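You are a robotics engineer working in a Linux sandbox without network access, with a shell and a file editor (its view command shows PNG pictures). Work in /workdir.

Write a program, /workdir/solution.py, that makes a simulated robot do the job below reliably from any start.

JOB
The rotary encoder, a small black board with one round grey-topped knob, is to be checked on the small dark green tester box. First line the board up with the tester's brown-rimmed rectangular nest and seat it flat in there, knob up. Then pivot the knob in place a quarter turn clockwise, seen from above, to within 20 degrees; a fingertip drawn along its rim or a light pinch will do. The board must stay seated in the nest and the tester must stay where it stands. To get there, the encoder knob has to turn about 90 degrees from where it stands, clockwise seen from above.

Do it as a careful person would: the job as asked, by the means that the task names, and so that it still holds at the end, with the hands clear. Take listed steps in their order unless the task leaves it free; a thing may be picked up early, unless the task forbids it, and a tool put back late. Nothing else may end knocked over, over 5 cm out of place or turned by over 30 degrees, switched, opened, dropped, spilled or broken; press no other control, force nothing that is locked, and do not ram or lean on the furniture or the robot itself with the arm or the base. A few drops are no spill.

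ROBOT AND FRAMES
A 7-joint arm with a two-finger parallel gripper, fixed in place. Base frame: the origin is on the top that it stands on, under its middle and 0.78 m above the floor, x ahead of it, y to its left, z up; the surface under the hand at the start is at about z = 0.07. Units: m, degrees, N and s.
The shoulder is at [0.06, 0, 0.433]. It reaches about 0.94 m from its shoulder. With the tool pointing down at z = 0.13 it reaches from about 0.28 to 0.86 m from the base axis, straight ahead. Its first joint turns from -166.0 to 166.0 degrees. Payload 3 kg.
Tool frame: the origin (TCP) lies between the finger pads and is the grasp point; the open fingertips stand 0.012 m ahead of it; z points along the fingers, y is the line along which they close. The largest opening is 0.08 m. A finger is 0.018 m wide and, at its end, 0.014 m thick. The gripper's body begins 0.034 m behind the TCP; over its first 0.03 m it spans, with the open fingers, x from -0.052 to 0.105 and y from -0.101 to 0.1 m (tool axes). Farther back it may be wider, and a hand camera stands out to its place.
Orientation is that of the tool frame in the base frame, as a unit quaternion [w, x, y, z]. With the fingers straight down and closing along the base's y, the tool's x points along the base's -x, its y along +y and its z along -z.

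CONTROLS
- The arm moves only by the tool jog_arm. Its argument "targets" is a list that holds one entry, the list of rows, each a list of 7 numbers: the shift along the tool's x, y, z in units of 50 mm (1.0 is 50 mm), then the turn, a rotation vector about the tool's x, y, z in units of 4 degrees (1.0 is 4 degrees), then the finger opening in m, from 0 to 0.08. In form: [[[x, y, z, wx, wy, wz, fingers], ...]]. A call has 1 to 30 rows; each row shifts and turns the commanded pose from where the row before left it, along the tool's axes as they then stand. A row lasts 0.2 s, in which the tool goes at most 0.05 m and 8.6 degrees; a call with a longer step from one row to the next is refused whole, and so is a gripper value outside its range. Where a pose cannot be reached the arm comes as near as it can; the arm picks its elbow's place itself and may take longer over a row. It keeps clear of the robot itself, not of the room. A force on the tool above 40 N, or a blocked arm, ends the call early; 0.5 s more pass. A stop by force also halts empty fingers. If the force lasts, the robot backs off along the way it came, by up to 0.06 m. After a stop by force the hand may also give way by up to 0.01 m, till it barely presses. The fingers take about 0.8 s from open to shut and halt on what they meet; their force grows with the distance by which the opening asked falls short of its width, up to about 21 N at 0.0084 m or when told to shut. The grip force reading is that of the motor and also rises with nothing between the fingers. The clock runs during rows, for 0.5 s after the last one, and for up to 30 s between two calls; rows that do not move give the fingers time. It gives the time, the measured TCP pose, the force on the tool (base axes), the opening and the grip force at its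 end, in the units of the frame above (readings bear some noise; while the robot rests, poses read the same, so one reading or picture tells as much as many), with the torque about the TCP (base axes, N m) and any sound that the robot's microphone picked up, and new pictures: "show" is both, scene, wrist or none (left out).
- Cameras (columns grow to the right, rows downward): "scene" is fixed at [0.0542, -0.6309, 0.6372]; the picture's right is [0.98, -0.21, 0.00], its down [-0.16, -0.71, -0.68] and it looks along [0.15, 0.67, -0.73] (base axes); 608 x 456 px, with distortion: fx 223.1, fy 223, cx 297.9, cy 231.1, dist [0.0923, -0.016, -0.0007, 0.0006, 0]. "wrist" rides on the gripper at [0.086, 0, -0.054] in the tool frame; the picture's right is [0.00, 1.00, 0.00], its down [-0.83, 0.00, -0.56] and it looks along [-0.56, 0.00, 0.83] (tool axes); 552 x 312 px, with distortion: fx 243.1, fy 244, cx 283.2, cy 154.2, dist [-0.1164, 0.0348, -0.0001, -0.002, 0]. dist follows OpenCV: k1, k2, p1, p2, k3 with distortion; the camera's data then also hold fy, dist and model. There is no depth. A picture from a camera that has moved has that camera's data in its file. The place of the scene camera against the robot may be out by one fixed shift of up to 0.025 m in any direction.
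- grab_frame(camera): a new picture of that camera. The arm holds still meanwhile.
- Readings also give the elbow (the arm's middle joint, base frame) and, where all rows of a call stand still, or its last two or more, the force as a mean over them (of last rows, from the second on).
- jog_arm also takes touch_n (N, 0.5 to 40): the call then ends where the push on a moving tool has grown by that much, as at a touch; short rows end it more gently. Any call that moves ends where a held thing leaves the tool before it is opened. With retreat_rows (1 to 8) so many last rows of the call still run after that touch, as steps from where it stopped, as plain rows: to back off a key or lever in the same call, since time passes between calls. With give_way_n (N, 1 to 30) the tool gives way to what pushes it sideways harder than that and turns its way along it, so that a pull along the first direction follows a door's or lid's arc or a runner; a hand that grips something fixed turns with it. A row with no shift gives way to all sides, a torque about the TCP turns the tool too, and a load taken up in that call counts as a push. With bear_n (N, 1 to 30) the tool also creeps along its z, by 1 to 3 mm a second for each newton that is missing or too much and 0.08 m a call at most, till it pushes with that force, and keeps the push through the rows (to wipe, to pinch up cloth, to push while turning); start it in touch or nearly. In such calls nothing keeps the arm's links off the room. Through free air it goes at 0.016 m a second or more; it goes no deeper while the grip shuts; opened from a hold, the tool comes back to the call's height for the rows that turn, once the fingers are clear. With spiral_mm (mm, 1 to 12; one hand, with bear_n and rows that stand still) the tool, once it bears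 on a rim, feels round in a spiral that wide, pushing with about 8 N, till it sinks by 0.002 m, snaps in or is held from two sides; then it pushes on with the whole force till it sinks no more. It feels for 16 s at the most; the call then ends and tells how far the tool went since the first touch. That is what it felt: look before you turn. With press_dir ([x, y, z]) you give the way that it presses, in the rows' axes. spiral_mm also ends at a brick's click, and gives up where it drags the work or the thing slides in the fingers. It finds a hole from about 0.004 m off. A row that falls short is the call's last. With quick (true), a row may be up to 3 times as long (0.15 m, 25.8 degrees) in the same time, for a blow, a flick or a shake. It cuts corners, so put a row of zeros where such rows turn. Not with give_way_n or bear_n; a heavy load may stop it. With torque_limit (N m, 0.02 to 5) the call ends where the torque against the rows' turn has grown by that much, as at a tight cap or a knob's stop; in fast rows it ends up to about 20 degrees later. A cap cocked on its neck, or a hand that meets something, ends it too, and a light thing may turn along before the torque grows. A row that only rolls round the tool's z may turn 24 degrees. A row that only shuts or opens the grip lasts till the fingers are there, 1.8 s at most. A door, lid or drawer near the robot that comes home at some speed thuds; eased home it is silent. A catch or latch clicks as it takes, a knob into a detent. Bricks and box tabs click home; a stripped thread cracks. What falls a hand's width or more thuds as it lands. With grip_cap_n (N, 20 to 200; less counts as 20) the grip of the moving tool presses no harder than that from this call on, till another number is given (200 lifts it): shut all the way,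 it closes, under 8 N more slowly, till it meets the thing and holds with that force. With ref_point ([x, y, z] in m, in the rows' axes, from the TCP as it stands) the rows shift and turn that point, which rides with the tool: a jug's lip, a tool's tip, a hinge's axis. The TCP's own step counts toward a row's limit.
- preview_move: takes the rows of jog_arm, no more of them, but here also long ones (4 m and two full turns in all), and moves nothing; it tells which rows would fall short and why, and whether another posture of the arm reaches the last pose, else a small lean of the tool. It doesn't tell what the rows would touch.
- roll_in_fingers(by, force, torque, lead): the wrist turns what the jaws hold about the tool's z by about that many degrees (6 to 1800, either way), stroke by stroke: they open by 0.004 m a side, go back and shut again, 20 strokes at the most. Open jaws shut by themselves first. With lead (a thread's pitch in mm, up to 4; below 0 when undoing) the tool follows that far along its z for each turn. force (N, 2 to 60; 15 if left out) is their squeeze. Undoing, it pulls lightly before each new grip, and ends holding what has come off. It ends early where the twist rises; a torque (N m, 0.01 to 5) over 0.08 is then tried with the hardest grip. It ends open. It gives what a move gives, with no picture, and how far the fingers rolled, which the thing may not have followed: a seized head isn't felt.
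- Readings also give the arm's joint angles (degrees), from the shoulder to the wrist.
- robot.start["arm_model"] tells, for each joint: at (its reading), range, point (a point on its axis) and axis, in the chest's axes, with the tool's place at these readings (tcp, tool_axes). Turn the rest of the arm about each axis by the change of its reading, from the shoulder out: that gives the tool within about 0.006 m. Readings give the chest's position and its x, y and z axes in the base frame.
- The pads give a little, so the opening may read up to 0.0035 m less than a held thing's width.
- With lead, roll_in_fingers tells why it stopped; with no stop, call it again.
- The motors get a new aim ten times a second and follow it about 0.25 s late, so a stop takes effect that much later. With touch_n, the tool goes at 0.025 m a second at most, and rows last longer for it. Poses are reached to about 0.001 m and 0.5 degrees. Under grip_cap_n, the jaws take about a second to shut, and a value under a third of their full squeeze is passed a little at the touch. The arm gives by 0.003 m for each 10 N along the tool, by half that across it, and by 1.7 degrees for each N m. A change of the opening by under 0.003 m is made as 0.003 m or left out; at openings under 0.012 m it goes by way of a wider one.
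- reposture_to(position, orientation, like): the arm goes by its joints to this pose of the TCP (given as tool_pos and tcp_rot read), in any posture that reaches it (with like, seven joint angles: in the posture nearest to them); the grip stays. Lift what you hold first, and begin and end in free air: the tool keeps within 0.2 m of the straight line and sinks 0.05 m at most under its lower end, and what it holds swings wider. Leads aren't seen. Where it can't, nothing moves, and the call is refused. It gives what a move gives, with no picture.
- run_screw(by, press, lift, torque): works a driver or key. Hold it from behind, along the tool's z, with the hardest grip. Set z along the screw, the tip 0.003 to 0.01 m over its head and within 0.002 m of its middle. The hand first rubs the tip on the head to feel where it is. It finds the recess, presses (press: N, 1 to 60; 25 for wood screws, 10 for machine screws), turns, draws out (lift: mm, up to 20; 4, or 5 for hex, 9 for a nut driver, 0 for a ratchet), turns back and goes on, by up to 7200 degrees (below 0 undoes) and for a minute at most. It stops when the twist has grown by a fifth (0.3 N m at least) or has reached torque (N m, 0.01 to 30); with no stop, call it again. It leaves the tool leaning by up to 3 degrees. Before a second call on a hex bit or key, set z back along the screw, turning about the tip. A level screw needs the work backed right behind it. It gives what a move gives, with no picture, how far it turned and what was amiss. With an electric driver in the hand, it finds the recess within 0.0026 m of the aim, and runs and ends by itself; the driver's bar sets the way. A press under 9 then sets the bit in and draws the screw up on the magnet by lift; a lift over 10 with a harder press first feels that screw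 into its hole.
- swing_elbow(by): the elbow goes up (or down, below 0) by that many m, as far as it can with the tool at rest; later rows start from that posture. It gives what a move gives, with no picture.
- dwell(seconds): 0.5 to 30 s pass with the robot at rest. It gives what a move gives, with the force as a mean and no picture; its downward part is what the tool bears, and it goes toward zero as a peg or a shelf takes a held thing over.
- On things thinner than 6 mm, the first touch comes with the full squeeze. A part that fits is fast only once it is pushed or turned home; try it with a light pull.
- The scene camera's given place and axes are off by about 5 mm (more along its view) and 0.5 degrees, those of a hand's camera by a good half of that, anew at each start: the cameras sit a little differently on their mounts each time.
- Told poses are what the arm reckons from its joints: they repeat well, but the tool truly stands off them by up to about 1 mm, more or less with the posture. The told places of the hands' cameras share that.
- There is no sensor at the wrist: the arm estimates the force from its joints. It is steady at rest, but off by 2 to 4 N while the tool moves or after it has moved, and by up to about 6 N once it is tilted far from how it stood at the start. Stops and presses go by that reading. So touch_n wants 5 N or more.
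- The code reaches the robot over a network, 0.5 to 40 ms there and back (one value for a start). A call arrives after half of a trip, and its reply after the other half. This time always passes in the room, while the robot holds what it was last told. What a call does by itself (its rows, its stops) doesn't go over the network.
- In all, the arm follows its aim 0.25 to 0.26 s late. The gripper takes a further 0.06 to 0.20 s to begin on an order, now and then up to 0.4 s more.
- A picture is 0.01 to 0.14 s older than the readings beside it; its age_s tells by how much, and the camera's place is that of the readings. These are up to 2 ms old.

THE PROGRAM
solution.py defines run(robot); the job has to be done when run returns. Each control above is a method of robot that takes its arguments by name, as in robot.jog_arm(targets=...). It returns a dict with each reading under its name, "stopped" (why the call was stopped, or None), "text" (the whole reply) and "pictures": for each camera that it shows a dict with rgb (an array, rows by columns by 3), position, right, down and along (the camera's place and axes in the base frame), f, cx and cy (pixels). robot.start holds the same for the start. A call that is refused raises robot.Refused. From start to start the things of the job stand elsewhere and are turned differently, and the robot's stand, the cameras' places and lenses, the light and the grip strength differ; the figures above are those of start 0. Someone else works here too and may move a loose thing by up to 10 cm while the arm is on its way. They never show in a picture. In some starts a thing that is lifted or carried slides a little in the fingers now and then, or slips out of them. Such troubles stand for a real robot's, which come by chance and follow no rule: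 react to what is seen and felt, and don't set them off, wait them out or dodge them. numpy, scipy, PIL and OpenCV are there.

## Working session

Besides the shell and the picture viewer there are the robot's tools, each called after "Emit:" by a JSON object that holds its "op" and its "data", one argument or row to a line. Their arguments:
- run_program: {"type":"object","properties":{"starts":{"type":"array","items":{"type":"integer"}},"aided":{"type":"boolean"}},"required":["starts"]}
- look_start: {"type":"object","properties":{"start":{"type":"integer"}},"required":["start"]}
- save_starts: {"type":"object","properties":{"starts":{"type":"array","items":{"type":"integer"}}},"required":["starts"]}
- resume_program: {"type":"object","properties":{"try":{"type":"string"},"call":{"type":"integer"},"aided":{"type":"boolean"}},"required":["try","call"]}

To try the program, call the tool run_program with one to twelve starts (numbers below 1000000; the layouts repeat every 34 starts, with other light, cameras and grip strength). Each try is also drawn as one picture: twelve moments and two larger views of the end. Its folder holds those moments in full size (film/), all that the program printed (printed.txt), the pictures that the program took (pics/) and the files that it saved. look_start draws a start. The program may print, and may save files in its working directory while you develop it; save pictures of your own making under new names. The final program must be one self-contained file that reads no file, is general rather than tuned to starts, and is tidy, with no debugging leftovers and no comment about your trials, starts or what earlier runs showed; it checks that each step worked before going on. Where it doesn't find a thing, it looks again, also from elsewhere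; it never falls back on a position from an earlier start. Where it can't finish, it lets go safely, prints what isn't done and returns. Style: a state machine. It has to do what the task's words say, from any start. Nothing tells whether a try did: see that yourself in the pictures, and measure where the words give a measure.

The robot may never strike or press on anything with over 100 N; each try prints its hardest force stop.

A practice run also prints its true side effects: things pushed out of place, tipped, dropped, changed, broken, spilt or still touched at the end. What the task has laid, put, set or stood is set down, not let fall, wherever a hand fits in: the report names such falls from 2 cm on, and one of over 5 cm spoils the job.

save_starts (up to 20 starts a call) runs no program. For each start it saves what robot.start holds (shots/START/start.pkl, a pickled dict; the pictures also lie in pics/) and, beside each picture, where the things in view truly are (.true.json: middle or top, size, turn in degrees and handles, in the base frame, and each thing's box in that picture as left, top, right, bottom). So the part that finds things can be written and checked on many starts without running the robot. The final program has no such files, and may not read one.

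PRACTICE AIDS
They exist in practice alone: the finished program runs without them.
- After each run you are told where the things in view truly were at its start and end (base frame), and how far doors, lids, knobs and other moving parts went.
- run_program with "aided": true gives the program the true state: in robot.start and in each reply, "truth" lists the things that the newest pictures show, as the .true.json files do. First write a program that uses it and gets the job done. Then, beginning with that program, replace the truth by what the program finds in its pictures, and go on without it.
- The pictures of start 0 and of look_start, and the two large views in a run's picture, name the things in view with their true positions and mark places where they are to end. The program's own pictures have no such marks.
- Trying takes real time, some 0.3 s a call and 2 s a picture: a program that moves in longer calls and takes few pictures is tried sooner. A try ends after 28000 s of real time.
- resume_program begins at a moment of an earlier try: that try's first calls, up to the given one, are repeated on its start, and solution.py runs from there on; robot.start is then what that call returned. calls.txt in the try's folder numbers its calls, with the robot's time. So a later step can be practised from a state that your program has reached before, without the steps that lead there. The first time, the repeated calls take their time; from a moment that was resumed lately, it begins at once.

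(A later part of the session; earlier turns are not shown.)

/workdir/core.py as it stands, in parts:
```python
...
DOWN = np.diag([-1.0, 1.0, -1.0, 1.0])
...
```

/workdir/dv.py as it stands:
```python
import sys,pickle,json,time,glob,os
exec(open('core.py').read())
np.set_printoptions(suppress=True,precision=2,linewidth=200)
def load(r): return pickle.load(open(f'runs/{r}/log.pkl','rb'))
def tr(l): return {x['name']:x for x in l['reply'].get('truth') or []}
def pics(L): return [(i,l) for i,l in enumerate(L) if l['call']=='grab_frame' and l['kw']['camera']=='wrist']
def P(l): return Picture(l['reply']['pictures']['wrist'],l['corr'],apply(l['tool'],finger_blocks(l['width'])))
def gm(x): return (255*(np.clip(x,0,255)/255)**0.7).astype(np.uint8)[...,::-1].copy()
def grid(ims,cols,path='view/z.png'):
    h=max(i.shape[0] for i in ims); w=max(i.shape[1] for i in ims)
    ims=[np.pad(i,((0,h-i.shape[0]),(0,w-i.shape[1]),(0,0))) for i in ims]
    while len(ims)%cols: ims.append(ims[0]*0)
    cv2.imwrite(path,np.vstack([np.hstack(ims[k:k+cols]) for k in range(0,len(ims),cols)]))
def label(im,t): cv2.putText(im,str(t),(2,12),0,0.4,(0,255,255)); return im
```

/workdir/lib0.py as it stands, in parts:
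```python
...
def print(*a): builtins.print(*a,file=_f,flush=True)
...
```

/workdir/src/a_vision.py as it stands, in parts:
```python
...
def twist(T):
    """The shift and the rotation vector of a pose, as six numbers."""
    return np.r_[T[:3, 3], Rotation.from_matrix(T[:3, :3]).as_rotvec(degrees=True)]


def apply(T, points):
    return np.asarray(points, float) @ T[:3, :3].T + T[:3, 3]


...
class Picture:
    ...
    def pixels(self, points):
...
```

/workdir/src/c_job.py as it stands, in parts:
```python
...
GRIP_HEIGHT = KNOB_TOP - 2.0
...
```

Emit:
{"op": "run_program", "data": {
  "starts": [2,4,6,7,8,10,11,12,13,14],
  "aided": true
}}

```text
start 2: the program ran to its end; ended at 111 s after 90 calls; force stops 0; side effects: none; picture: runs/008_start2/film.png
truly, at the start (base frame, m): rotary encoder middle [0.28, -0.677, 0.077], turned -152.0 degrees; encoder nest top [0.345, -0.599, 0.09], turned -45.0 degrees; encoder knob middle [0.279, -0.674, 0.093], turned to 0.0 degrees (shut 0.0, open 360.0); tare button middle [0.242, -0.342, 0.089], slid to -0.0 (shut 0.0, open 0.002); parts scale middle [0.251, -0.293, 0.08], turned -45.0 degrees
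truly, at the end (base frame, m): rotary encoder middle [0.346, -0.598, 0.097], turned -47.0 degrees; encoder nest top [0.345, -0.6, 0.09], turned -45.0 degrees; encoder knob middle [0.344, -0.601, 0.113], turned to 93.5 degrees (shut 0.0, open 360.0); encoder tester switch middle [0.373, -0.642, 0.094], turned to 12.0 degrees (shut -12.0, open 12.0); encoder tester middle [0.361, -0.615, 0.083], turned -45.0 degrees; probe lead middle [0.543, -0.554, 0.077]; probe lead middle [0.612, -0.527, 0.08]; hot plate switch middle [0.456, -0.326, 0.097], turned to -12.0 degrees (shut -12.0, open 12.0); meter dial middle [0.629, -0.431, 0.11], turned to -60.0 degrees (shut -60.0, open 60.0); multimeter middle [0.634, -0.427, 0.093], turned -45.0 degrees; parts scale middle [0.251, -0.293, 0.08], turned -45.0 degrees; reflow hot plate middle [0.54, -0.302, 0.104], turned -45.0 degrees; test probe middle [0.707, -0.615, 0.077], turned -45.0 degrees; test probe middle [0.743, -0.58, 0.077], turned -45.0 degrees; power resistor middle [0.758, -0.529, 0.077], turned -45.0 degrees
truly, parts that move: encoder knob turns from 0 (shut) to 360 (open) degrees: 0 at the start, 0 to 93.5 on the way, 93.5 at the end; tare button slides from 0 (shut) to 2 (open) mm: -0 at the start, -0 to -0 on the way, -0 at the end; encoder tester switch turns from -12 (shut) to 12 (open) degrees: 12 at the start, 12 to 12 on the way, 12 at the end; hot plate switch turns from -12 (shut) to 12 (open) degrees: -12 at the start, -12 to -12 on the way, -12 at the end; meter dial turns from -60 (shut) to 60 (open) degrees: -60 at the start, -60 to -60 on the way, -60 at the end
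The board is seated and the knob is turned a quarter turn clockwise.
grasp find_again grasp carry find_again grasp carry line_up lower line_up lower inspect turn inspect finish

start 4: the program ran to its end; ended at 1 s after 2 calls; force stops 0; side effects: none; picture: runs/008_start4/film.png
truly, at the start (base frame, m): rotary encoder middle [0.288, -0.625, 0.077], turned -9.0 degrees; encoder nest top [0.425, -0.59, 0.09], turned -45.0 degrees; encoder knob middle [0.287, -0.628, 0.093], turned to 0.0 degrees (shut 0.0, open 360.0); tare button middle [0.322, -0.333, 0.089], slid to -0.0 (shut 0.0, open 0.002); parts scale middle [0.331, -0.284, 0.08], turned -45.0 degrees; hot plate switch middle [0.526, -0.326, 0.097], turned to -12.0 degrees (shut -12.0, open 12.0); reflow hot plate middle [0.611, -0.302, 0.104], turned -45.0 degrees; encoder tester middle [0.441, -0.606, 0.083], turned -45.0 degrees; pasted circuit board middle [0.477, -0.074, 0.072], turned -45.0 degrees; pasted circuit board middle [0.537, -0.113, 0.072], turned -45.0 degrees; encoder tester switch middle [0.453, -0.633, 0.094], turned to 12.0 degrees (shut -12.0, open 12.0); small prototyping board middle [0.653, -0.073, 0.423], turned -41.0 degrees; grey fan rotor middle [0.642, -0.114, 0.17], turned to -0.0 degrees (shut 0.0, open 360.0)
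truly, at the end (base frame, m): rotary encoder middle [0.288, -0.625, 0.077], turned -9.0 degrees; encoder nest top [0.425, -0.59, 0.09], turned -45.0 degrees; encoder knob middle [0.287, -0.628, 0.093], turned to 0.0 degrees (shut 0.0, open 360.0); tare button middle [0.322, -0.333, 0.089], slid to -0.0 (shut 0.0, open 0.002); parts scale middle [0.331, -0.284, 0.08], turned -45.0 degrees; hot plate switch middle [0.526, -0.326, 0.097], turned to -12.0 degrees (shut -12.0, open 12.0); reflow hot plate middle [0.611, -0.302, 0.104], turned -45.0 degrees; encoder tester middle [0.441, -0.606, 0.083], turned -45.0 degrees; pasted circuit board middle [0.477, -0.074, 0.072], turned -45.0 degrees; pasted circuit board middle [0.537, -0.113, 0.072], turned -45.0 degrees; encoder tester switch middle [0.453, -0.633, 0.094], turned to 12.0 degrees (shut -12.0, open 12.0); small prototyping board middle [0.653, -0.073, 0.423], turned -41.0 degrees; grey fan rotor middle [0.642, -0.114, 0.17], turned to -0.0 degrees (shut 0.0, open 360.0)
truly, parts that move: encoder knob turns from 0 (shut) to 360 (open) degrees: 0 at the start, 0 to 0 on the way, 0 at the end; tare button slides from 0 (shut) to 2 (open) mm: -0 at the start, -0 to -0 on the way, -0 at the end; hot plate switch turns from -12 (shut) to 12 (open) degrees: -12 at the start, -12 to -12 on the way, -12 at the end; encoder tester switch turns from -12 (shut) to 12 (open) degrees: 12 at the start, 12 to 12 on the way, 12 at the end; grey fan rotor turns from 0 (shut) to 360 (open) degrees: -0 at the start, -0 to -0 on the way, -0 at the end
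      ~~~~~~~~^^^^^^^^^^^^^^^^^^^^^^^^^^^^^^^^^^^^^^^^^^^^^^^^^^^^^^^^^^^^^^^^
  File "solution.py", line 632, in jog
    self.reply = self.robot.jog_arm(targets=[rows[first:first + 30]], **options)
                 ~~~~~~~~~~~~~~~~~~^^^^^^^^^^^^^^^^^^^^^^^^^^^^^^^^^^^^^^^^^^^^^
  File "solution.py", line 999, in f
    rep=getattr(s.r,name)(**kw); j=_JOB[0]
    return self._answer()
           ~~~~~~~~~~~~^^
Refused: 0.0801 is not a number from 0 to 0.08

start 6: the program ran to its end; ended at 78 s after 69 calls; force stops 0; side effects: none; picture: runs/008_start6/film.png
truly, at the start (base frame, m): rotary encoder middle [0.223, -0.536, 0.077], turned 5.0 degrees; encoder nest top [0.34, -0.605, 0.09], turned -45.0 degrees; encoder knob middle [0.223, -0.539, 0.093], turned to 0.0 degrees (shut 0.0, open 360.0); tare button middle [0.236, -0.348, 0.089], slid to -0.0 (shut 0.0, open 0.002); parts scale middle [0.245, -0.299, 0.08], turned -45.0 degrees; hot plate switch middle [0.456, -0.326, 0.097], turned to -12.0 degrees (shut -12.0, open 12.0); encoder tester middle [0.355, -0.621, 0.083], turned -45.0 degrees; encoder tester switch middle [0.368, -0.648, 0.094], turned to 12.0 degrees (shut -12.0, open 12.0); reflow hot plate middle [0.54, -0.302, 0.104], turned -45.0 degrees
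truly, at the end (base frame, m): rotary encoder middle [0.339, -0.606, 0.097], turned -46.0 degrees; encoder nest top [0.339, -0.605, 0.09], turned -45.0 degrees; encoder knob middle [0.337, -0.608, 0.113], turned to 94.4 degrees (shut 0.0, open 360.0); encoder tester switch middle [0.367, -0.648, 0.094], turned to 12.0 degrees (shut -12.0, open 12.0); encoder tester middle [0.355, -0.621, 0.083], turned -45.0 degrees; probe lead middle [0.543, -0.554, 0.077]; probe lead middle [0.612, -0.527, 0.08]; hot plate switch middle [0.456, -0.326, 0.097], turned to -12.0 degrees (shut -12.0, open 12.0); meter dial middle [0.629, -0.431, 0.11], turned to -60.0 degrees (shut -60.0, open 60.0); parts scale middle [0.245, -0.299, 0.08], turned -45.0 degrees; multimeter middle [0.634, -0.427, 0.093], turned -45.0 degrees; test probe middle [0.707, -0.615, 0.077], turned -45.0 degrees; reflow hot plate middle [0.54, -0.302, 0.104], turned -45.0 degrees; test probe middle [0.743, -0.58, 0.077], turned -45.0 degrees
truly, parts that move: encoder knob turns from 0 (shut) to 360 (open) degrees: 0 at the start, 0 to 94.4 on the way, 94.4 at the end; tare button slides from 0 (shut) to 2 (open) mm: -0 at the start, -0 to -0 on the way, -0 at the end; hot plate switch turns from -12 (shut) to 12 (open) degrees: -12 at the start, -12 to -12 on the way, -12 at the end; encoder tester switch turns from -12 (shut) to 12 (open) degrees: 12 at the start, 12 to 12 on the way, 12 at the end; meter dial turns from -60 (shut) to 60 (open) degrees: -60 at the start, -60 to -60 on the way, -60 at the end
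The board is seated and the knob is turned a quarter turn clockwise.
grasp carry line_up lower line_up lower inspect turn inspect finish

start 7: the program ran to its end; ended at 1 s after 2 calls; force stops 0; side effects: none; picture: runs/008_start7/film.png
truly, at the start (base frame, m): rotary encoder middle [0.196, -0.623, 0.077], turned -106.0 degrees; encoder nest top [0.336, -0.52, 0.09], turned -45.0 degrees; encoder knob middle [0.193, -0.622, 0.093], turned to 0.0 degrees (shut 0.0, open 360.0)
truly, at the end (base frame, m): rotary encoder middle [0.196, -0.623, 0.077], turned -106.0 degrees; encoder nest top [0.336, -0.52, 0.09], turned -45.0 degrees; encoder knob middle [0.193, -0.622, 0.093], turned to 0.0 degrees (shut 0.0, open 360.0)
truly, parts that move: encoder knob turns from 0 (shut) to 360 (open) degrees: 0 at the start, 0 to 0 on the way, 0 at the end
      ~~~~~~~~^^^^^^^^^^^^^^^^^^^^^^^^^^^^^^^^^^^^^^^^^^^^^^^^^^^^^^^^^^^^^^^^
  File "solution.py", line 632, in jog
    self.reply = self.robot.jog_arm(targets=[rows[first:first + 30]], **options)
                 ~~~~~~~~~~~~~~~~~~^^^^^^^^^^^^^^^^^^^^^^^^^^^^^^^^^^^^^^^^^^^^^
  File "solution.py", line 999, in f
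    rep=getattr(s.r,name)(**kw); j=_JOB[0]
    return self._answer()
           ~~~~~~~~~~~~^^
Refused: 0.0801 is not a number from 0 to 0.08

start 8: the program ran to its end; ended at 82 s after 58 calls; force stops 0; side effects: none; picture: runs/008_start8/film.png
truly, at the start (base frame, m): rotary encoder middle [0.244, -0.699, 0.077], turned 165.0 degrees; encoder nest top [0.345, -0.599, 0.09], turned -45.0 degrees; encoder knob middle [0.245, -0.696, 0.093], turned to 0.0 degrees (shut 0.0, open 360.0); capacitor middle [0.523, -0.112, 0.437], turned -45.0 degrees; controller board middle [0.527, -0.088, 0.297], turned -52.0 degrees; chargers drawer middle [0.524, -0.06, 0.37], slid to 0.0 (shut 0.0, open 0.115); controllers drawer middle [0.524, -0.06, 0.304], slid to 0.0 (shut 0.0, open 0.115); capacitors drawer middle [0.524, -0.06, 0.435], slid to 0.0 (shut 0.0, open 0.115); display module middle [0.578, -0.148, 0.293], turned -46.0 degrees; small prototyping board middle [0.583, -0.144, 0.423], turned -41.0 degrees; positioning drawer middle [0.614, -0.149, 0.37], slid to 0.0 (shut 0.0, open 0.115); displays drawer middle [0.614, -0.149, 0.304], slid to 0.0 (shut 0.0, open 0.115); display module middle [0.616, -0.186, 0.293], turned -42.0 degrees; blank boards drawer middle [0.614, -0.149, 0.435], slid to -0.0 (shut 0.0, open 0.115); small prototyping board middle [0.619, -0.181, 0.423], turned -37.0 degrees; grey fan rotor middle [0.571, -0.185, 0.17], turned to -0.0 degrees (shut 0.0, open 360.0)
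truly, at the end (base frame, m): rotary encoder middle [0.344, -0.597, 0.097], turned -45.0 degrees; encoder nest top [0.344, -0.598, 0.09], turned -45.0 degrees; encoder knob middle [0.341, -0.599, 0.113], turned to 93.3 degrees (shut 0.0, open 360.0); encoder tester switch middle [0.371, -0.641, 0.094], turned to 12.0 degrees (shut -12.0, open 12.0); encoder tester middle [0.359, -0.613, 0.083], turned -45.0 degrees; probe lead middle [0.543, -0.625, 0.077]; hot plate switch middle [0.456, -0.397, 0.097], turned to -12.0 degrees (shut -12.0, open 12.0); probe lead middle [0.612, -0.597, 0.08]; meter dial middle [0.63, -0.502, 0.11], turned to -60.0 degrees (shut -60.0, open 60.0); reflow hot plate middle [0.54, -0.372, 0.104], turned -45.0 degrees; multimeter middle [0.634, -0.498, 0.093], turned -45.0 degrees; parts scale middle [0.25, -0.293, 0.08], turned -45.0 degrees; test probe middle [0.707, -0.686, 0.077], turned -45.0 degrees; test probe middle [0.743, -0.65, 0.077], turned -45.0 degrees
truly, parts that move: encoder knob turns from 0 (shut) to 360 (open) degrees: 0 at the start, 0 to 93.4 on the way, 93.3 at the end; chargers drawer slides from 0 (shut) to 115 (open) mm: 0 at the start, 0 to 0 on the way, 0 at the end; controllers drawer slides from 0 (shut) to 115 (open) mm: 0 at the start, 0 to 0 on the way, 0 at the end; capacitors drawer slides from 0 (shut) to 115 (open) mm: 0 at the start, 0 to 0 on the way, -0 at the end; positioning drawer slides from 0 (shut) to 115 (open) mm: 0 at the start, 0 to 0 on the way, 0 at the end; displays drawer slides from 0 (shut) to 115 (open) mm: 0 at the start, 0 to 0 on the way, 0 at the end; blank boards drawer slides from 0 (shut) to 115 (open) mm: -0 at the start, -0 to -0 on the way, -0 at the end; grey fan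 rotor turns from 0 (shut) to 360 (open) degrees: -0 at the start, -0 to -0 on the way, -0 at the end
The board is seated and the knob is turned a quarter turn clockwise.
grasp carry line_up lower inspect turn inspect finish

start 10: the program ran to its end; ended at 1 s after 2 calls; force stops 0; side effects: none; picture: runs/008_start10/film.png
truly, at the start (base frame, m): rotary encoder middle [0.111, -0.627, 0.077], turned -36.0 degrees; encoder nest top [0.357, -0.659, 0.09], turned -45.0 degrees; encoder knob middle [0.109, -0.629, 0.093], turned to 0.0 degrees (shut 0.0, open 360.0)
truly, at the end (base frame, m): rotary encoder middle [0.111, -0.627, 0.077], turned -36.0 degrees; encoder nest top [0.357, -0.659, 0.09], turned -45.0 degrees; encoder knob middle [0.109, -0.629, 0.093], turned to 0.0 degrees (shut 0.0, open 360.0)
truly, parts that move: encoder knob turns from 0 (shut) to 360 (open) degrees: 0 at the start, 0 to 0 on the way, 0 at the end
      ~~~~~~~~^^^^^^^^^^^^^^^^^^^^^^^^^^^^^^^^^^^^^^^^^^^^^^^^^^^^^^^^^^^^^^^^
  File "solution.py", line 632, in jog
    self.reply = self.robot.jog_arm(targets=[rows[first:first + 30]], **options)
                 ~~~~~~~~~~~~~~~~~~^^^^^^^^^^^^^^^^^^^^^^^^^^^^^^^^^^^^^^^^^^^^^
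  File "solution.py", line 999, in f
    rep=getattr(s.r,name)(**kw); j=_JOB[0]
    return self._answer()
           ~~~~~~~~~~~~^^
Refused: 0.0801 is not a number from 0 to 0.08

start 11: the program ran to its end; ended at 86 s after 58 calls; force stops 0; side effects: none; picture: runs/008_start11/film.png
truly, at the start (base frame, m): rotary encoder middle [0.105, -0.642, 0.077], turned 39.0 degrees; encoder nest top [0.323, -0.693, 0.09], turned -45.0 degrees; encoder knob middle [0.107, -0.644, 0.093], turned to 0.0 degrees (shut 0.0, open 360.0); hot plate switch middle [0.456, -0.397, 0.097], turned to -12.0 degrees (shut -12.0, open 12.0); parts scale middle [0.229, -0.387, 0.08], turned -45.0 degrees; tare button middle [0.219, -0.435, 0.089], slid to -0.0 (shut 0.0, open 0.002); reflow hot plate middle [0.54, -0.372, 0.104], turned -45.0 degrees; display module middle [0.616, -0.186, 0.293], turned -42.0 degrees; controller board middle [0.527, -0.088, 0.297], turned -52.0 degrees; controller board middle [0.491, -0.058, 0.297], turned -49.0 degrees; grey fan rotor middle [0.571, -0.185, 0.17], turned to -0.0 degrees (shut 0.0, open 360.0); positioning drawer middle [0.614, -0.149, 0.37], slid to 0.0 (shut 0.0, open 0.115); displays drawer middle [0.614, -0.149, 0.304], slid to 0.0 (shut 0.0, open 0.115); relay module middle [0.669, -0.237, 0.365], turned -48.0 degrees; controllers drawer middle [0.524, -0.06, 0.304], slid to 0.0 (shut 0.0, open 0.115); pasted circuit board middle [0.467, -0.184, 0.072], turned -45.0 degrees
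truly, at the end (base frame, m): rotary encoder middle [0.322, -0.691, 0.097], turned -45.0 degrees; encoder nest top [0.322, -0.692, 0.09], turned -45.0 degrees; encoder knob middle [0.32, -0.693, 0.113], turned to 93.7 degrees (shut 0.0, open 360.0); encoder tester switch middle [0.35, -0.735, 0.094], turned to 12.0 degrees (shut -12.0, open 12.0); encoder tester middle [0.338, -0.708, 0.083], turned -45.0 degrees; probe lead middle [0.543, -0.625, 0.077]; probe lead middle [0.612, -0.597, 0.08]; hot plate switch middle [0.456, -0.397, 0.097], turned to -12.0 degrees (shut -12.0, open 12.0); parts scale middle [0.229, -0.387, 0.08], turned -45.0 degrees; meter dial middle [0.63, -0.502, 0.11], turned to -60.0 degrees (shut -60.0, open 60.0); multimeter middle [0.634, -0.498, 0.093], turned -45.0 degrees; test probe middle [0.707, -0.686, 0.077], turned -45.0 degrees; reflow hot plate middle [0.54, -0.372, 0.104], turned -45.0 degrees; test probe middle [0.743, -0.65, 0.077], turned -45.0 degrees
truly, parts that move: encoder knob turns from 0 (shut) to 360 (open) degrees: 0 at the start, 0 to 93.7 on the way, 93.7 at the end; hot plate switch turns from -12 (shut) to 12 (open) degrees: -12 at the start, -12 to -12 on the way, -12 at the end; tare button slides from 0 (shut) to 2 (open) mm: -0 at the start, -0 to -0 on the way, -0 at the end; grey fan rotor turns from 0 (shut) to 360 (open) degrees: -0 at the start, -0 to -0 on the way, -0 at the end; positioning drawer slides from 0 (shut) to 115 (open) mm: 0 at the start, 0 to 0 on the way, 0 at the end; displays drawer slides from 0 (shut) to 115 (open) mm: 0 at the start, 0 to 0 on the way, 0 at the end; controllers drawer slides from 0 (shut) to 115 (open) mm: 0 at the start, 0 to 0 on the way, 0 at the end; relays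 drawer slides from 0 (shut) to 115 (open) mm: 0 at the start, 0 to 0 on the way, 0 at the end
The board is seated and the knob is turned a quarter turn clockwise.
grasp carry line_up lower inspect turn inspect finish

start 12: the program ran to its end; ended at 95 s after 73 calls; force stops 0; side effects: none; picture: runs/008_start12/film.png
truly, at the start (base frame, m): rotary encoder middle [0.025, -0.456, 0.077], turned -119.0 degrees; encoder nest top [0.32, -0.503, 0.09], turned -45.0 degrees; encoder knob middle [0.022, -0.455, 0.093], turned to 0.0 degrees (shut 0.0, open 360.0); small prototyping board middle [0.619, -0.11, 0.423], turned -37.0 degrees; charger board middle [0.522, -0.027, 0.358], turned -50.0 degrees; blank boards drawer middle [0.614, -0.079, 0.435], slid to -0.0 (shut 0.0, open 0.115); relay module middle [0.669, -0.167, 0.365], turned -48.0 degrees; positioning drawer middle [0.614, -0.079, 0.37], slid to 0.0 (shut 0.0, open 0.115); display module middle [0.578, -0.077, 0.293], turned -46.0 degrees; display module middle [0.616, -0.115, 0.293], turned -42.0 degrees; motion sensor board middle [0.667, -0.17, 0.297], turned -39.0 degrees; capacitors drawer middle [0.524, 0.011, 0.435], slid to 0.0 (shut 0.0, open 0.115); spares drawer middle [0.704, -0.169, 0.435], slid to 0.0 (shut 0.0, open 0.115); displays drawer middle [0.614, -0.079, 0.304], slid to 0.0 (shut 0.0, open 0.115); relay module middle [0.706, -0.204, 0.365], turned -51.0 degrees; controller board middle [0.527, -0.017, 0.297], turned -52.0 degrees
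truly, at the end (base frame, m): rotary encoder middle [0.324, -0.505, 0.097], turned -45.0 degrees; encoder nest top [0.322, -0.506, 0.09], turned -45.0 degrees; encoder knob middle [0.322, -0.507, 0.113], turned to 85.9 degrees (shut 0.0, open 360.0); encoder tester switch middle [0.35, -0.549, 0.094], turned to 12.0 degrees (shut -12.0, open 12.0); encoder tester middle [0.338, -0.521, 0.083], turned -45.0 degrees; hot plate switch middle [0.456, -0.326, 0.097], turned to -12.0 degrees (shut -12.0, open 12.0); probe lead middle [0.543, -0.554, 0.077]; probe lead middle [0.611, -0.527, 0.08]; reflow hot plate middle [0.54, -0.302, 0.104], turned -45.0 degrees; tare button middle [0.216, -0.246, 0.089], slid to -0.0 (shut 0.0, open 0.002); meter dial middle [0.629, -0.431, 0.11], turned to -60.0 degrees (shut -60.0, open 60.0); multimeter middle [0.634, -0.427, 0.093], turned -45.0 degrees; parts scale middle [0.226, -0.197, 0.08], turned -45.0 degrees; test probe middle [0.707, -0.615, 0.077], turned -45.0 degrees; test probe middle [0.742, -0.58, 0.077], turned -45.0 degrees
truly, parts that move: encoder knob turns from 0 (shut) to 360 (open) degrees: 0 at the start, -6.6 to 85.9 on the way, 85.9 at the end; blank boards drawer slides from 0 (shut) to 115 (open) mm: -0 at the start, -0 to -0 on the way, -0 at the end; positioning drawer slides from 0 (shut) to 115 (open) mm: 0 at the start, 0 to 0 on the way, 0 at the end; capacitors drawer slides from 0 (shut) to 115 (open) mm: 0 at the start, 0 to 0 on the way, 0 at the end; spares drawer slides from 0 (shut) to 115 (open) mm: 0 at the start, 0 to 0 on the way, 0 at the end; displays drawer slides from 0 (shut) to 115 (open) mm: 0 at the start, 0 to 0 on the way, 0 at the end; chargers drawer slides from 0 (shut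) to 115 (open) mm: 0 at the start, 0 to 0 on the way, 0 at the end; relays drawer slides from 0 (shut) to 115 (open) mm: 0 at the start, 0 to 0 on the way, 0 at the end
The board is seated and the knob is turned a quarter turn clockwise.
grasp carry find_again grasp carry line_up lower inspect turn inspect finish

start 13: the program ran to its end; ended at 96 s after 74 calls; force stops 0; side effects: none; picture: runs/008_start13/film.png
truly, at the start (base frame, m): rotary encoder middle [0.285, -0.573, 0.077], turned -67.0 degrees; encoder nest top [0.352, -0.593, 0.09], turned -45.0 degrees; encoder knob middle [0.282, -0.574, 0.093], turned to 0.0 degrees (shut 0.0, open 360.0); tare button middle [0.248, -0.336, 0.089], slid to -0.0 (shut 0.0, open 0.002); parts scale middle [0.258, -0.287, 0.08], turned -45.0 degrees; hot plate switch middle [0.456, -0.326, 0.097], turned to -12.0 degrees (shut -12.0, open 12.0); reflow hot plate middle [0.54, -0.302, 0.104], turned -45.0 degrees; display module middle [0.578, -0.077, 0.293], turned -46.0 degrees; encoder tester middle [0.367, -0.609, 0.083], turned -45.0 degrees; controller board middle [0.527, -0.017, 0.297], turned -52.0 degrees; encoder tester switch middle [0.38, -0.636, 0.094], turned to 12.0 degrees (shut -12.0, open 12.0); grey fan rotor middle [0.571, -0.114, 0.17], turned to -0.0 degrees (shut 0.0, open 360.0); blank boards drawer middle [0.614, -0.079, 0.435], slid to -0.0 (shut 0.0, open 0.115); displays drawer middle [0.614, -0.079, 0.304], slid to 0.0 (shut 0.0, open 0.115); relay module middle [0.706, -0.203, 0.365], turned -51.0 degrees; meter dial middle [0.629, -0.431, 0.11], turned to -60.0 degrees (shut -60.0, open 60.0)
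truly, at the end (base frame, m): rotary encoder middle [0.352, -0.593, 0.097], turned -46.0 degrees; encoder nest top [0.352, -0.593, 0.09], turned -45.0 degrees; encoder knob middle [0.35, -0.595, 0.113], turned to 92.3 degrees (shut 0.0, open 360.0); encoder tester switch middle [0.38, -0.636, 0.094], turned to 12.0 degrees (shut -12.0, open 12.0); encoder tester middle [0.367, -0.609, 0.083], turned -45.0 degrees; probe lead middle [0.543, -0.554, 0.077]; probe lead middle [0.612, -0.527, 0.08]; hot plate switch middle [0.456, -0.326, 0.097], turned to -12.0 degrees (shut -12.0, open 12.0); tare button middle [0.248, -0.336, 0.089], slid to -0.0 (shut 0.0, open 0.002); meter dial middle [0.629, -0.431, 0.11], turned to -60.0 degrees (shut -60.0, open 60.0); multimeter middle [0.634, -0.427, 0.093], turned -45.0 degrees; parts scale middle [0.258, -0.287, 0.08], turned -45.0 degrees; reflow hot plate middle [0.54, -0.302, 0.104], turned -45.0 degrees; test probe middle [0.707, -0.615, 0.077], turned -45.0 degrees; test probe middle [0.743, -0.58, 0.077], turned -45.0 degrees; power resistor middle [0.758, -0.529, 0.077], turned -45.0 degrees
truly, parts that move: encoder knob turns from 0 (shut) to 360 (open) degrees: 0 at the start, -0.1 to 92.3 on the way, 92.3 at the end; tare button slides from 0 (shut) to 2 (open) mm: -0 at the start, -0 to -0 on the way, -0 at the end; hot plate switch turns from -12 (shut) to 12 (open) degrees: -12 at the start, -12 to -12 on the way, -12 at the end; encoder tester switch turns from -12 (shut) to 12 (open) degrees: 12 at the start, 12 to 12 on the way, 12 at the end; grey fan rotor turns from 0 (shut) to 360 (open) degrees: -0 at the start, -0 to -0 on the way, -0 at the end; blank boards drawer slides from 0 (shut) to 115 (open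) mm: -0 at the start, -0 to -0 on the way, -0 at the end; displays drawer slides from 0 (shut) to 115 (open) mm: 0 at the start, 0 to 0 on the way, 0 at the end; meter dial turns from -60 (shut) to 60 (open) degrees: -60 at the start, -60 to -60 on the way, -60 at the end
The board is seated and the knob is turned a quarter turn clockwise.
grasp find_again grasp carry line_up lower inspect turn inspect finish

start 14: the program ran to its end; ended at 81 s after 54 calls; force stops 0; side effects: none; picture: runs/008_start14/film.png
truly, at the start (base frame, m): rotary encoder middle [0.242, -0.588, 0.077], turned 51.0 degrees; encoder nest top [0.386, -0.559, 0.09], turned -45.0 degrees; encoder knob middle [0.245, -0.59, 0.093], turned to 0.0 degrees (shut 0.0, open 360.0); hot plate switch middle [0.491, -0.291, 0.097], turned to -12.0 degrees (shut -12.0, open 12.0); tare button middle [0.282, -0.302, 0.089], slid to -0.0 (shut 0.0, open 0.002); parts scale middle [0.291, -0.253, 0.08], turned -45.0 degrees; reflow hot plate middle [0.575, -0.266, 0.104], turned -45.0 degrees; grey fan rotor middle [0.607, -0.079, 0.17], turned to -0.0 degrees (shut 0.0, open 360.0); controller board middle [0.563, 0.018, 0.297], turned -52.0 degrees; positioning drawer middle [0.65, -0.043, 0.37], slid to 0.0 (shut 0.0, open 0.115); displays drawer middle [0.65, -0.043, 0.304], slid to 0.0 (shut 0.0, open 0.115); pasted circuit board middle [0.502, -0.078, 0.072], turned -45.0 degrees; chargers drawer middle [0.56, 0.047, 0.37], slid to 0.0 (shut 0.0, open 0.115); controllers drawer middle [0.56, 0.047, 0.304], slid to 0.0 (shut 0.0, open 0.115); grey fan switch middle [0.614, -0.145, 0.088], turned to -12.0 degrees (shut -12.0, open 12.0); pasted circuit board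 middle [0.442, -0.039, 0.072], turned -45.0 degrees
truly, at the end (base frame, m): rotary encoder middle [0.383, -0.559, 0.097], turned -46.0 degrees; encoder nest top [0.384, -0.558, 0.09], turned -45.0 degrees; encoder knob middle [0.381, -0.561, 0.113], turned to 91.8 degrees (shut 0.0, open 360.0); encoder tester switch middle [0.412, -0.601, 0.094], turned to 12.0 degrees (shut -12.0, open 12.0); encoder tester middle [0.4, -0.574, 0.083], turned -45.0 degrees; probe lead middle [0.579, -0.519, 0.077]; probe lead middle [0.647, -0.491, 0.08]; hot plate switch middle [0.491, -0.291, 0.097], turned to -12.0 degrees (shut -12.0, open 12.0); tare button middle [0.282, -0.302, 0.089], slid to -0.0 (shut 0.0, open 0.002); meter dial middle [0.665, -0.396, 0.11], turned to -60.0 degrees (shut -60.0, open 60.0); multimeter middle [0.669, -0.391, 0.093], turned -45.0 degrees; parts scale middle [0.291, -0.253, 0.08], turned -45.0 degrees; reflow hot plate middle [0.575, -0.266, 0.104], turned -45.0 degrees; test probe middle [0.743, -0.58, 0.077], turned -45.0 degrees; test probe middle [0.778, -0.544, 0.077], turned -45.0 degrees; power resistor middle [0.794, -0.493, 0.077], turned -45.0 degrees
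truly, parts that move: encoder knob turns from 0 (shut) to 360 (open) degrees: 0 at the start, 0 to 91.8 on the way, 91.8 at the end; hot plate switch turns from -12 (shut) to 12 (open) degrees: -12 at the start, -12 to -12 on the way, -12 at the end; tare button slides from 0 (shut) to 2 (open) mm: -0 at the start, -0 to -0 on the way, -0 at the end; grey fan rotor turns from 0 (shut) to 360 (open) degrees: -0 at the start, -0 to -0 on the way, -0 at the end; positioning drawer slides from 0 (shut) to 115 (open) mm: 0 at the start, 0 to 0 on the way, 0 at the end; displays drawer slides from 0 (shut) to 115 (open) mm: 0 at the start, 0 to 0 on the way, 0 at the end; chargers drawer slides from 0 (shut) to 115 (open) mm: 0 at the start, 0 to 0 on the way, 0 at the end; controllers drawer slides from 0 (shut) to 115 (open) mm: 0 at the start, 0 to 0 on the way, 0 at the end
The board is seated and the knob is turned a quarter turn clockwise.
grasp carry line_up lower inspect turn inspect finish
```

```bash
cd /workdir && cat > sl.sh <<'E'
#!/bin/bash
# sl.sh run from-state : compact log
sed -n "/STATE $2/,/STATE ${3:-finish}/p" runs/$1/dbg.txt | sed -E 's/; T like.*//; s/ nest \[.*//; s/ j7 [-0-9.]+ el [0-9.]+//; s/jog_arm //; s/pic wrist true //; s/ +/ /g; s/\[ /[/g' | grep -v sight | cut -c1-${4:-170}
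E
chmod +x sl.sh; ./sl.sh 008_start2 carry inspect | grep -v '^ fit E like.*XX'; echo; ./sl.sh 008_start12 carry find_again; echo; ./sl.sh 008_start6 carry inspect
```

```text
STATE carry
 #36 t 52.3 p [216.3 -645.4 132.3] F [-0.2, -0.2, 0.3] w 0.0133 43.0 
 #37 enc [0.216, -0.65, 0.111] -161.0 0 knob [0.215, -0.647, 0.127] 0.0 nest None None
 fit E like 0.82 at [216.27 -646.32 103.67] yaw -161.7 tilt 0.7 shift [-0.05 0.13 0.45 0.05 0.26 0.35];
 #38 t 54.7 p [274.4 -625.8 132.2] F [0.0, -1.6, 0.9] w 0.0 30.6 stopped in row 10: the held thing left the tool; the commanded pose is now the measured one
STATE find_again
 #39 t 55.6 p [274.6 -625.9 160.3] F [1.9, -1.8, 0.8] w 0.0 30.0 
 #40 t 57.1 p [274.6 -625.8 159.9] F [1.8, -1.7, 0.7] w 0.08 0.1 
 #41 t 58.0 p [274.6 -625.3 187.7] F [0.0, -0.2, -0.4] w 0.08 0.1 
 #42 t 59.8 p [261.4 -612.3 187.3] F [0.8, -0.3, 0.3] w 0.08 0.1 
 #43 enc [0.272, -0.635, 0.077] -131.0 0 knob [0.27, -0.633, 0.093] 0.0
 fit E like 0.93 at [270.71 -632.11 70.94] yaw -130.1 tilt 0.3 shift [-0.97 0.78 1.42 0.31 -0.06 -10.05];
 fit E like 0.62 at [271.79 -633.97 68.87] yaw 49.8 tilt 0.9 shift [0.74 -0.97 -0.65 -0.89 -0.27 4.84];
 fit E like 0.63 at [269.59 -631.64 71.81] yaw 55.4 tilt 1.0 shift [-1.27 1.5 2.29 -0.2 0.99 -34.58];
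STATE grasp
 #44 t 63.5 p [269.8 -632.1 148.8] F [0.6, -0.6, 1.3] w 0.045 0.0 
 #45 enc [0.272, -0.635, 0.077] -131.0 0 knob [0.27, -0.633, 0.093] 0.0
 fit E like 0.92 at [271.26 -632.28 70.74] yaw -130.9 tilt 0.3 shift [0.55 -0.17 -0.2 -0.07 -0.04 -0.83];
 #46 t 64.7 p [271.6 -632.4 123.1] F [-1.8, -1.5, 1.4] w 0.045 0.0 
 #47 enc [0.272, -0.635, 0.077] -131.0 0 knob [0.27, -0.633, 0.093] 0.0
 fit E like 0.90 at [270.95 -632.27 70.39] yaw -130.5 tilt 0.2 shift [-0.32 0.01 -0.36 0.09 -0.16 0.34];
 #48 t 66.2 p [271. -632.2 98.5] F [0.5, -1.9, 2.2] w 0.045 0.0 
 #49 enc [0.272, -0.635, 0.077] -131.0 0 knob [0.27, -0.633, 0.093] 0.0
 fit E like 0.86 at [270.95 -632.13 70.19] yaw -130.3 tilt 0.3 shift [0.01 0.14 -0.19 0.18 -0.19 0.22];
 #50 t 67.5 p [271. -632.2 98.5] F [0.5, -1.9, 2.2] w 0.0139 43.1 
 #51 enc [0.273, -0.636, 0.077] -131.0 0 knob [0.27, -0.634, 0.093] 0.0
 fit E like 0.81 at [271.45 -632.15 70.4 ] yaw -130.4 tilt 0.3 shift [0.5 -0.01 0.21 0.06 -0.26 -0.08];
STATE carry
 #52 t 69.2 p [271.1 -632. 131.2] F [-0.4, 0.5, 2.3] w 0.0139 42.9 
 #53 enc [0.273, -0.635, 0.11] -131.0 0 knob [0.27, -0.633, 0.126] 0.0
 fit E like 0.84 at [271.55 -632. 102.68] yaw -130.6 tilt 0.4 shift [-0.03 -0.06 0.43 -0.22 -0.19 0.22];
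 #54 t 73.1 p [344.4 -601. 132.4] F [-0.1, -1.0, 2.1] w 0.0139 42.6 
STATE line_up
 #55 enc [0.348, -0.6, 0.111] -45.0 0 knob [0.345, -0.602, 0.127] 0.0
 fit E like 0.80 at [344.73 -599.88 104.67] yaw -43.9 tilt 1.2 shift [-0.06 0.37 -0.78 -0.81 0.76 -1.08]
 board in
 #56 t 74.6 p [343.5 -602.1 125.5] F [-1.0, 0.9, -0.2] w 0.0139 42.6 
 #57 enc [0.347, -0.602, 0.104] -46.0 2 knob [0.344, -0.603, 0.12] 0.0
 fit E like 0.84 at [344.28 -601.83 97.32] yaw -45.6 tilt 1.0 shift [-0.05 0.01 0.44 -0.31 -0.91 0.56]
 board in
 #58 t 75.9 p [342.5 -600.9 125. ] F [-0.4, -2.1, 1.3] w 0.0139 42.9 
 #59 enc [0.346, -0.6, 0.104] -46.0 2 knob [0.343, -0.602, 0.12] 0.0
 fit E like 0.84 at [343.28 -600.76 97.49] yaw -45.7 tilt 1.1 shift [-0.08 -0.18 -0.66 -0.13 -0.02 0.15]
 board in
 #60 t 77.3 p [344.1 -601.1 124.3] F [0.2, 0.4, 1.6] w 0.0139 42.9 
 #61 enc [0.347, -0.6, 0.103] -46.0 2 knob [0.345, -0.602, 0.119] 0.0
 fit E like 0.85 at [344.42 -601.11 96.61] yaw -44.7 tilt 0.3 shift [-0.11 -0.19 0.17 -0.26 -0.23 -0.39]
 board in
 #62 t 78.6 p [343. -601.1 124.5] F [-0.1, -1.0, 0.9] w 0.0139 43.0 
 #63 enc [0.346, -0.601, 0.104] -46.0 2 knob [0.344, -0.602, 0.119] 0.0
 fit E like 0.85 at [343.34 -601.19 96.76] yaw -44.4 tilt 0.4 shift [-0.08 -0.2 0.06 -0.22 -0.03 -0.47]
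 board in
STATE lower
 #64 t 80.5 p [343.7 -601.5 122.5] F [-0.1, 0.2, 3.5] w 0.0139 43.3 click, click stopped in row 5: the force on the tool changed by as much as was asked; the commanded po
 #65 t 81.6 p [343.1 -601.4 127.9] F [0.8, 1.8, -0.1] w 0.0139 43.5 
STATE line_up
 #66 enc [0.346, -0.601, 0.107] -44.0 2 knob [0.344, -0.603, 0.123] 1.3
 fit E like 0.84 at [343.77 -601.31 100.17] yaw -42.8 tilt 0.8 shift [-0.05 0.16 -0.01 -0.46 -0.09 -1.6 ]
 board in
 #67 t 83.1 p [343.8 -600.7 124.4] F [-0.3, -0.2, -0.2] w 0.0139 43.2 
 #68 enc [0.346, -0.6, 0.103] -47.0 3 knob [0.344, -0.602, 0.119] 1.3
 fit E like 0.84 at [344.54 -601.38 96.53] yaw -45.1 tilt 1.3 shift [-0.13 -0.09 0.14 -0.08 -1.33 -0.01]
 board in
 #69 t 84.3 p [343.6 -600.3 124.6] F [0.4, -0.1, 1.1] w 0.0139 42.9 
 #70 enc [0.346, -0.6, 0.103] -47.0 3 knob [0.344, -0.601, 0.119] 1.3
 fit E like 0.84 at [344.09 -600.62 96.27] yaw -45.0 tilt 0.3 shift [-0.11 -0.04 0.45 -0.06 -0.14 -0.2 ]
 board in
STATE lower
 #71 t 86.1 p [343.2 -600. 119.1] F [-1.4, -1.2, 2.6] w 0.0139 42.9 
 #72 enc [0.345, -0.599, 0.098] -45.0 3 knob [0.344, -0.601, 0.114] 3.5
 fit E like 0.85 at [343.58 -599.93 91.22] yaw -43.9 tilt 0.6 shift [-0.01 0.18 -0.46 0.01 0.7 -1. ]
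 board in
 #73 t 87.5 p [343.3 -599.7 117.9] F [-1.3, 0.5, 0.9] w 0.0449 0.0 
STATE inspect

STATE carry
 #30 t 45.8 p [23.1 -453.5 134.2] F [-0.9, 1.0, -1.0] w 0.0136 36.1 
 #31 enc [0.025, -0.456, 0.112] -119.0 0 knob [0.022, -0.455, 0.127] 0.0
 fit E like 0.87 at [23.76 -453.91 104.93] yaw -118.9 tilt 0.5 shift [-0.02 0.09 0.48 -0.38 -0.19 0.3 ];
 #32 t 49.6 p [302.7 -503.1 134.4] F [-0.3, -0.3, 0.3] w 0.0 27.9 stopped in row 16: the held thing left the tool; the commanded pose is now the measured one
STATE find_again
STATE carry
 #48 t 64.0 p [267.9 -494.4 133.4] F [-0.3, -0.7, -1.5] w 0.0136 36.1 
 #49 enc [0.27, -0.493, 0.111] -57.0 0 knob [0.268, -0.494, 0.127] 0.0
 fit E like 0.83 at [269.21 -493.7 105.54] yaw -56.3 tilt 1.9 shift [-0.19 -0.38 -0.45 -0.46 -2.17 -0.83];
 #50 t 65.5 p [318.3 -507.1 132.6] F [0.6, 0.9, 0.2] w 0.0136 36.1 
STATE line_up
 #51 enc [0.32, -0.505, 0.11] -45.0 2 knob [0.318, -0.507, 0.126] 0.0
 fit E like 0.85 at [318.76 -505.86 104.54] yaw -44.7 tilt 0.1 shift [-0.18 0.12 0.18 -0.04 0.54 -0.01]
 board in
 #52 t 67.1 p [318.5 -505.9 126.2] F [-0.2, 0.2, -1.5] w 0.0136 35.9 
 #53 enc [0.32, -0.503, 0.104] -45.0 2 knob [0.318, -0.506, 0.12] 0.0
 fit E like 0.86 at [318.76 -505.03 97.78] yaw -45.2 tilt 0.1 shift [-0.14 -0.34 0.36 0.14 0.15 0.39]
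 board in
STATE lower
 #54 t 68.9 p [318.4 -506.4 119.9] F [-0.2, -0.4, 2.6] w 0.0136 36.5 
 #55 enc [0.32, -0.504, 0.098] -45.0 2 knob [0.318, -0.506, 0.114] 0.1
 fit E like 0.85 at [318.6 -505.29 91.79] yaw -46.0 tilt 0.7 shift [-0.04 0.08 -0.31 -0.27 0.38 0.5 ]
 board in
 #56 t 70.3 p [318.4 -506.3 119.9] F [0.1, -0.9, 0.7] w 0.0446 0.0 
STATE inspect
 #57 t 71.5 p [318.9 -505.7 145.5] F [-0.5, 0.1, -0.8] w 0.0446 0.0 
 #58 t 75.8 p [333.6 -507.1 160.2] F [-0.4, 0.2, -1.1] w 0.0794 0.1 
 #59 enc [0.32, -0.503, 0.097] -46.0 0 knob [0.317, -0.506, 0.113] 0.1
 fit E like 0.86 at [319.24 -504.91 90.89] yaw -45.4 tilt 0.3 shift [0.43 0.85 0.27 0.28 0.19 -0.45]
 board in
 count 0 [0.96 0.57 0.48 0.54 0.55 0.61 0.81 0.43 0.73 0.81]
 pointer 273.0 60.5 3.3
STATE turn
 #60 t 77.5 p [321.3 -505. 143.9] F [-0.7, 0.1, -0.6] w 0.0446 0.1 
 #61 t 78.8 p [321.1 -505.6 119.6] F [-1.6, 0.6, 0.0] w 0.0446 0.1 
 #62 enc [0.32, -0.503, 0.097] -46.0 0 knob [0.317, -0.506, 0.113] 0.1
 #63 t 80.2 p [320.9 -505.6 119.4] F [-0.8, 0.1, 0.6] w 0.0139 19.1 
 #64 enc [0.324, -0.501, 0.099] -45.0 6 knob [0.321, -0.505, 0.114] -6.6
 #65 t 83.3 p [319.3 -506.1 119.6] F [-0.6, 0.3, -0.6] w 0.0139 18.9 
 #66 enc [0.323, -0.503, 0.099] -45.0 6 knob [0.319, -0.506, 0.114] 40.0
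 #67 t 86.5 p [320.1 -506.6 119.2] F [-0.9, -0.3, 0.9] w 0.0139 18.9 
 #68 enc [0.324, -0.505, 0.098] -46.0 6 knob [0.32, -0.507, 0.114] 85.9
 #69 t 87.6 p [320.1 -506.5 119.2] F [-0.4, -0.6, 0.7] w 0.045 0.0 
STATE inspect
 #70 t 88.8 p [319.9 -506.5 146.6] F [-1.0, 1.0, -0.5] w 0.045 0.1 
 #71 t 92.1 p [335.2 -507.5 160.5] F [-0.4, 0.3, -1.3] w 0.08 0.0 
 #72 enc [0.324, -0.505, 0.097] -45.0 0 knob [0.322, -0.507, 0.113] 85.9
 fit E like 0.82 at [324.05 -505.53 90.41] yaw -45.2 tilt 0.2 shift [3.28 3.54 -0.61 0.12 0.23 -0.27]
 board in
 count None [0.27 0.3 0.2 0.21 0.28 0.28 0.32 0.48 0.27 0.3 ]
 pointer 187.0 59.8 1.9
STATE finish
 #73 t 94.6 p [335.4 -506.9 261.5] F [0.7, 2.2, -0.8] w 0.08 0.0 

STATE carry
 #28 t 36.5 p [220.7 -540.2 132.5] F [0.6, -0.3, -0.9] w 0.014 22.6 
 #29 enc [0.223, -0.537, 0.112] 5.0 0 knob [0.223, -0.54, 0.128] 0.0
 fit E like 0.82 at [221.55 -541.09 103.56] yaw 4.0 tilt 0.6 shift [0.02 0.22 0.26 0.25 0.21 0.9 ];
 #30 t 39.1 p [335.7 -608.2 131.9] F [1.3, 0.4, -2.0] w 0.014 23.1 
STATE line_up
 #31 enc [0.34, -0.607, 0.111] -44.0 0 knob [0.337, -0.609, 0.127] 0.0
 fit E like 0.77 at [334.48 -609.05 103.15] yaw -44.6 tilt 2.3 shift [0.07 -0.52 -0.21 0.32 1.98 -0.23]
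 board in
 #32 t 40.6 p [336.2 -606.4 124. ] F [2.4, 0.2, -0.5] w 0.014 23.0 
 #33 enc [0.341, -0.606, 0.103] -45.0 3 knob [0.338, -0.608, 0.119] 0.0
 fit E like 0.80 at [336.22 -607.85 95.69] yaw -44.8 tilt 0.6 shift [0.02 0.01 -0.43 -0.5 -0.25 -0.49]
 board in
 #34 t 41.7 p [336.5 -607.9 124. ] F [-0.1, 2.1, -0.6] w 0.014 22.6 
 #35 enc [0.341, -0.607, 0.103] -45.0 3 knob [0.338, -0.609, 0.119] 0.0
 fit E like 0.80 at [336.23 -609.15 95.66] yaw -44.4 tilt 0.5 shift [0.08 -0.14 0.01 -0.21 0.45 -0.38]
 board in
 #36 t 42.9 p [335.5 -607.4 124.2] F [0.4, 0.8, -0.6] w 0.014 23.2 
 #37 enc [0.34, -0.606, 0.104] -45.0 3 knob [0.337, -0.608, 0.119] 0.0
 fit E like 0.79 at [335.37 -608.64 96.14] yaw -44.1 tilt 0.7 shift [0.05 0.01 -0.28 -0.15 -0.2 -0.37]
 board in
 #38 t 44.2 p [336.7 -607. 123.8] F [0.2, -0.2, -1.3] w 0.014 22.8 
 #39 enc [0.341, -0.607, 0.103] -46.0 2 knob [0.338, -0.608, 0.119] 0.0
 fit E like 0.80 at [336.38 -608.55 96.22] yaw -45.5 tilt 0.5 shift [0.01 -0.02 -0.47 -0.23 -0.4 0.49]
 board in
STATE lower
 #40 t 46.2 p [336.6 -607.6 121.6] F [0.0, -0.1, 0.2] w 0.014 23.0 click stopped in row 5: the force on the tool changed by as much as was asked; the commanded pose now l
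 #41 t 47.4 p [336.6 -606.5 127.3] F [1.9, -1.1, -0.6] w 0.014 23.2 
STATE line_up
 #42 enc [0.341, -0.606, 0.107] -44.0 2 knob [0.338, -0.608, 0.123] 1.3
 fit E like 0.83 at [337.49 -609.34 99.59] yaw -44.2 tilt 3.7 shift [-0.17 -0.15 0.24 -0.21 -3.25 -1.3 ]
 board in
 #43 t 48.8 p [336.4 -606.8 123.7] F [0.5, 0.3, -0.7] w 0.014 22.4 
 #44 enc [0.34, -0.606, 0.103] -45.0 1 knob [0.338, -0.608, 0.119] 1.3
 fit E like 0.83 at [336.09 -608.61 95.83] yaw -45.1 tilt 0.3 shift [-0.14 -0.11 0.05 -0.38 -0.07 0.18]
 board in
 #45 t 49.8 p [336.6 -606.9 124. ] F [0.3, 0.0, -0.7] w 0.014 23.0 
 #46 t 50.5 p [336.3 -605.7 124. ] F [0.0, 1.0, -1.4] w 0.014 23.4 
 #47 enc [0.34, -0.604, 0.103] -45.0 1 knob [0.338, -0.607, 0.119] 1.3
 fit E like 0.83 at [335.93 -607.68 96.15] yaw -45.2 tilt 0.4 shift [-0.12 -0.25 -0.03 -0.16 0.18 0.08]
 board in
 #48 t 51.6 p [336.3 -606.7 123.6] F [0.4, 0.4, -1.0] w 0.014 22.5 
 #49 enc [0.34, -0.606, 0.103] -45.0 1 knob [0.338, -0.608, 0.119] 1.3
 fit E like 0.83 at [336.08 -608.74 95.66] yaw -44.7 tilt 0.7 shift [-0.14 -0.07 0.09 -0.3 -0.11 -0.44]
 board in
STATE lower
 #50 t 53.2 p [336.4 -607. 118.5] F [0.4, -0.1, -0.6] w 0.014 22.9 
 #51 enc [0.34, -0.606, 0.098] -45.0 1 knob [0.338, -0.608, 0.113] 1.6
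 fit E like 0.82 at [336.13 -608.86 90.34] yaw -45.2 tilt 0.9 shift [-0.04 0.01 0.2 -0.19 0.4 0.5 ]
 board in
 #52 t 54.8 p [336.4 -607. 118.4] F [-0.8, 0.5, -0.3] w 0.045 0.1 
STATE inspect
```

```bash
cd /workdir && cat > d5.py <<'E'
exec(open('dv.py').read())
ims=[]
for a in sys.argv[1:]:
  r,ids=a.split(':'); L=load(r)
  for i in map(int,ids.split(',')):
    l=L[i]; pic=P(l); c=pic.pixels(apply(l['tool'],[[0,0,8]]))[0]
    im=cv2.resize(gm(cv2.getRectSubPix(pic.rgb,(140,120),tuple(map(float,c)))),None,fx=2.5,fy=2.5,interpolation=cv2.INTER_CUBIC)
    for pts in ([[9,0,-9],[9,0,10]],[[9,7,-9],[9,7,10]],[[9,-7,-9],[9,-7,10]]):
        q=(pic.pixels(apply(l['tool'],pts))-c+[69.5,59.5])*2.5+.75; cv2.line(im,tuple(q[0].astype(int)),tuple(q[1].astype(int)),(0,0,255),1)
    ims.append(label(im,f"{r[4:]} {i} {l['state']} w{l['width']:.1f}"))
grid(ims,4)
E
python d5.py 008_start12:29,47,62,64 008_start14:27,44,46,50; python - <<'E'
exec(open('dv.py').read())
for r in sorted(glob.glob('runs/008_*')):
    L=load(r[5:]); prev=None
    for i,l in enumerate(L):
        if l['state']=='carry' and prev!='carry': print(r,i,'held',twist(l['held']@DOWN)[:3],'jaw',apply(l['held'],(0,0,GRIP_HEIGHT)),'corr',twist(l['corr']))
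        prev=l['state']
E
```

```text
runs/008_start11 33 held [ 0.27 -0.13 28.36] jaw [ 0.13 -0.15  0.06] corr [-3.49 -1.55  2.33 -0.02  0.08 -0.03]
runs/008_start12 30 held [-0.03  0.69 28.78] jaw [0.04 0.47 0.48] corr [ 1.48  2.15  4.96 -0.26  0.01  0.17]
runs/008_start12 48 held [ 1.    1.57 28.31] jaw [0.87 1.42 0.01] corr [ 1.48  2.15  4.96 -0.26  0.01  0.17]
runs/008_start13 46 held [-0.94  0.95 29.68] jaw [-0.94  0.86  1.38] corr [ 1.39  0.4   0.45 -0.1   0.33 -0.48]
runs/008_start14 28 held [ 0.06  1.19 28.29] jaw [ 0.14  1.14 -0.01] corr [-1.63  0.48 -1.45 -0.27  0.11 -0.06]
runs/008_start2 36 held [-0.79  0.36 28.18] jaw [-0.99  0.53 -0.12] corr [ 0.66 -1.3  -0.78 -0.07 -0.37  0.02]
runs/008_start2 52 held [ 0.33  0.29 28.1 ] jaw [ 0.21  0.25 -0.2 ] corr [ 0.66 -1.3  -0.78 -0.07 -0.37  0.02]
runs/008_start6 28 held [-0.8  -1.04 28.68] jaw [-0.95 -0.9   0.39] corr [-1.22 -1.91  3.87 -0.09 -0.35 -0.1 ]
runs/008_start8 33 held [-0.7  -0.47 29.33] jaw [-0.94 -0.48  1.03] corr [-0.79  1.78  7.95  0.02 -0.11 -0.07]Traceback (most recent call last):
  File "/workdir/d5.py", line 6, in <module>
    l=L[i]; pic=P(l); c=pic.pixels(apply(l['tool'],[[0,0,8]]))[0]
                ~^^^
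  File "<string>", line 7, in P
KeyError: 'wrist'
```

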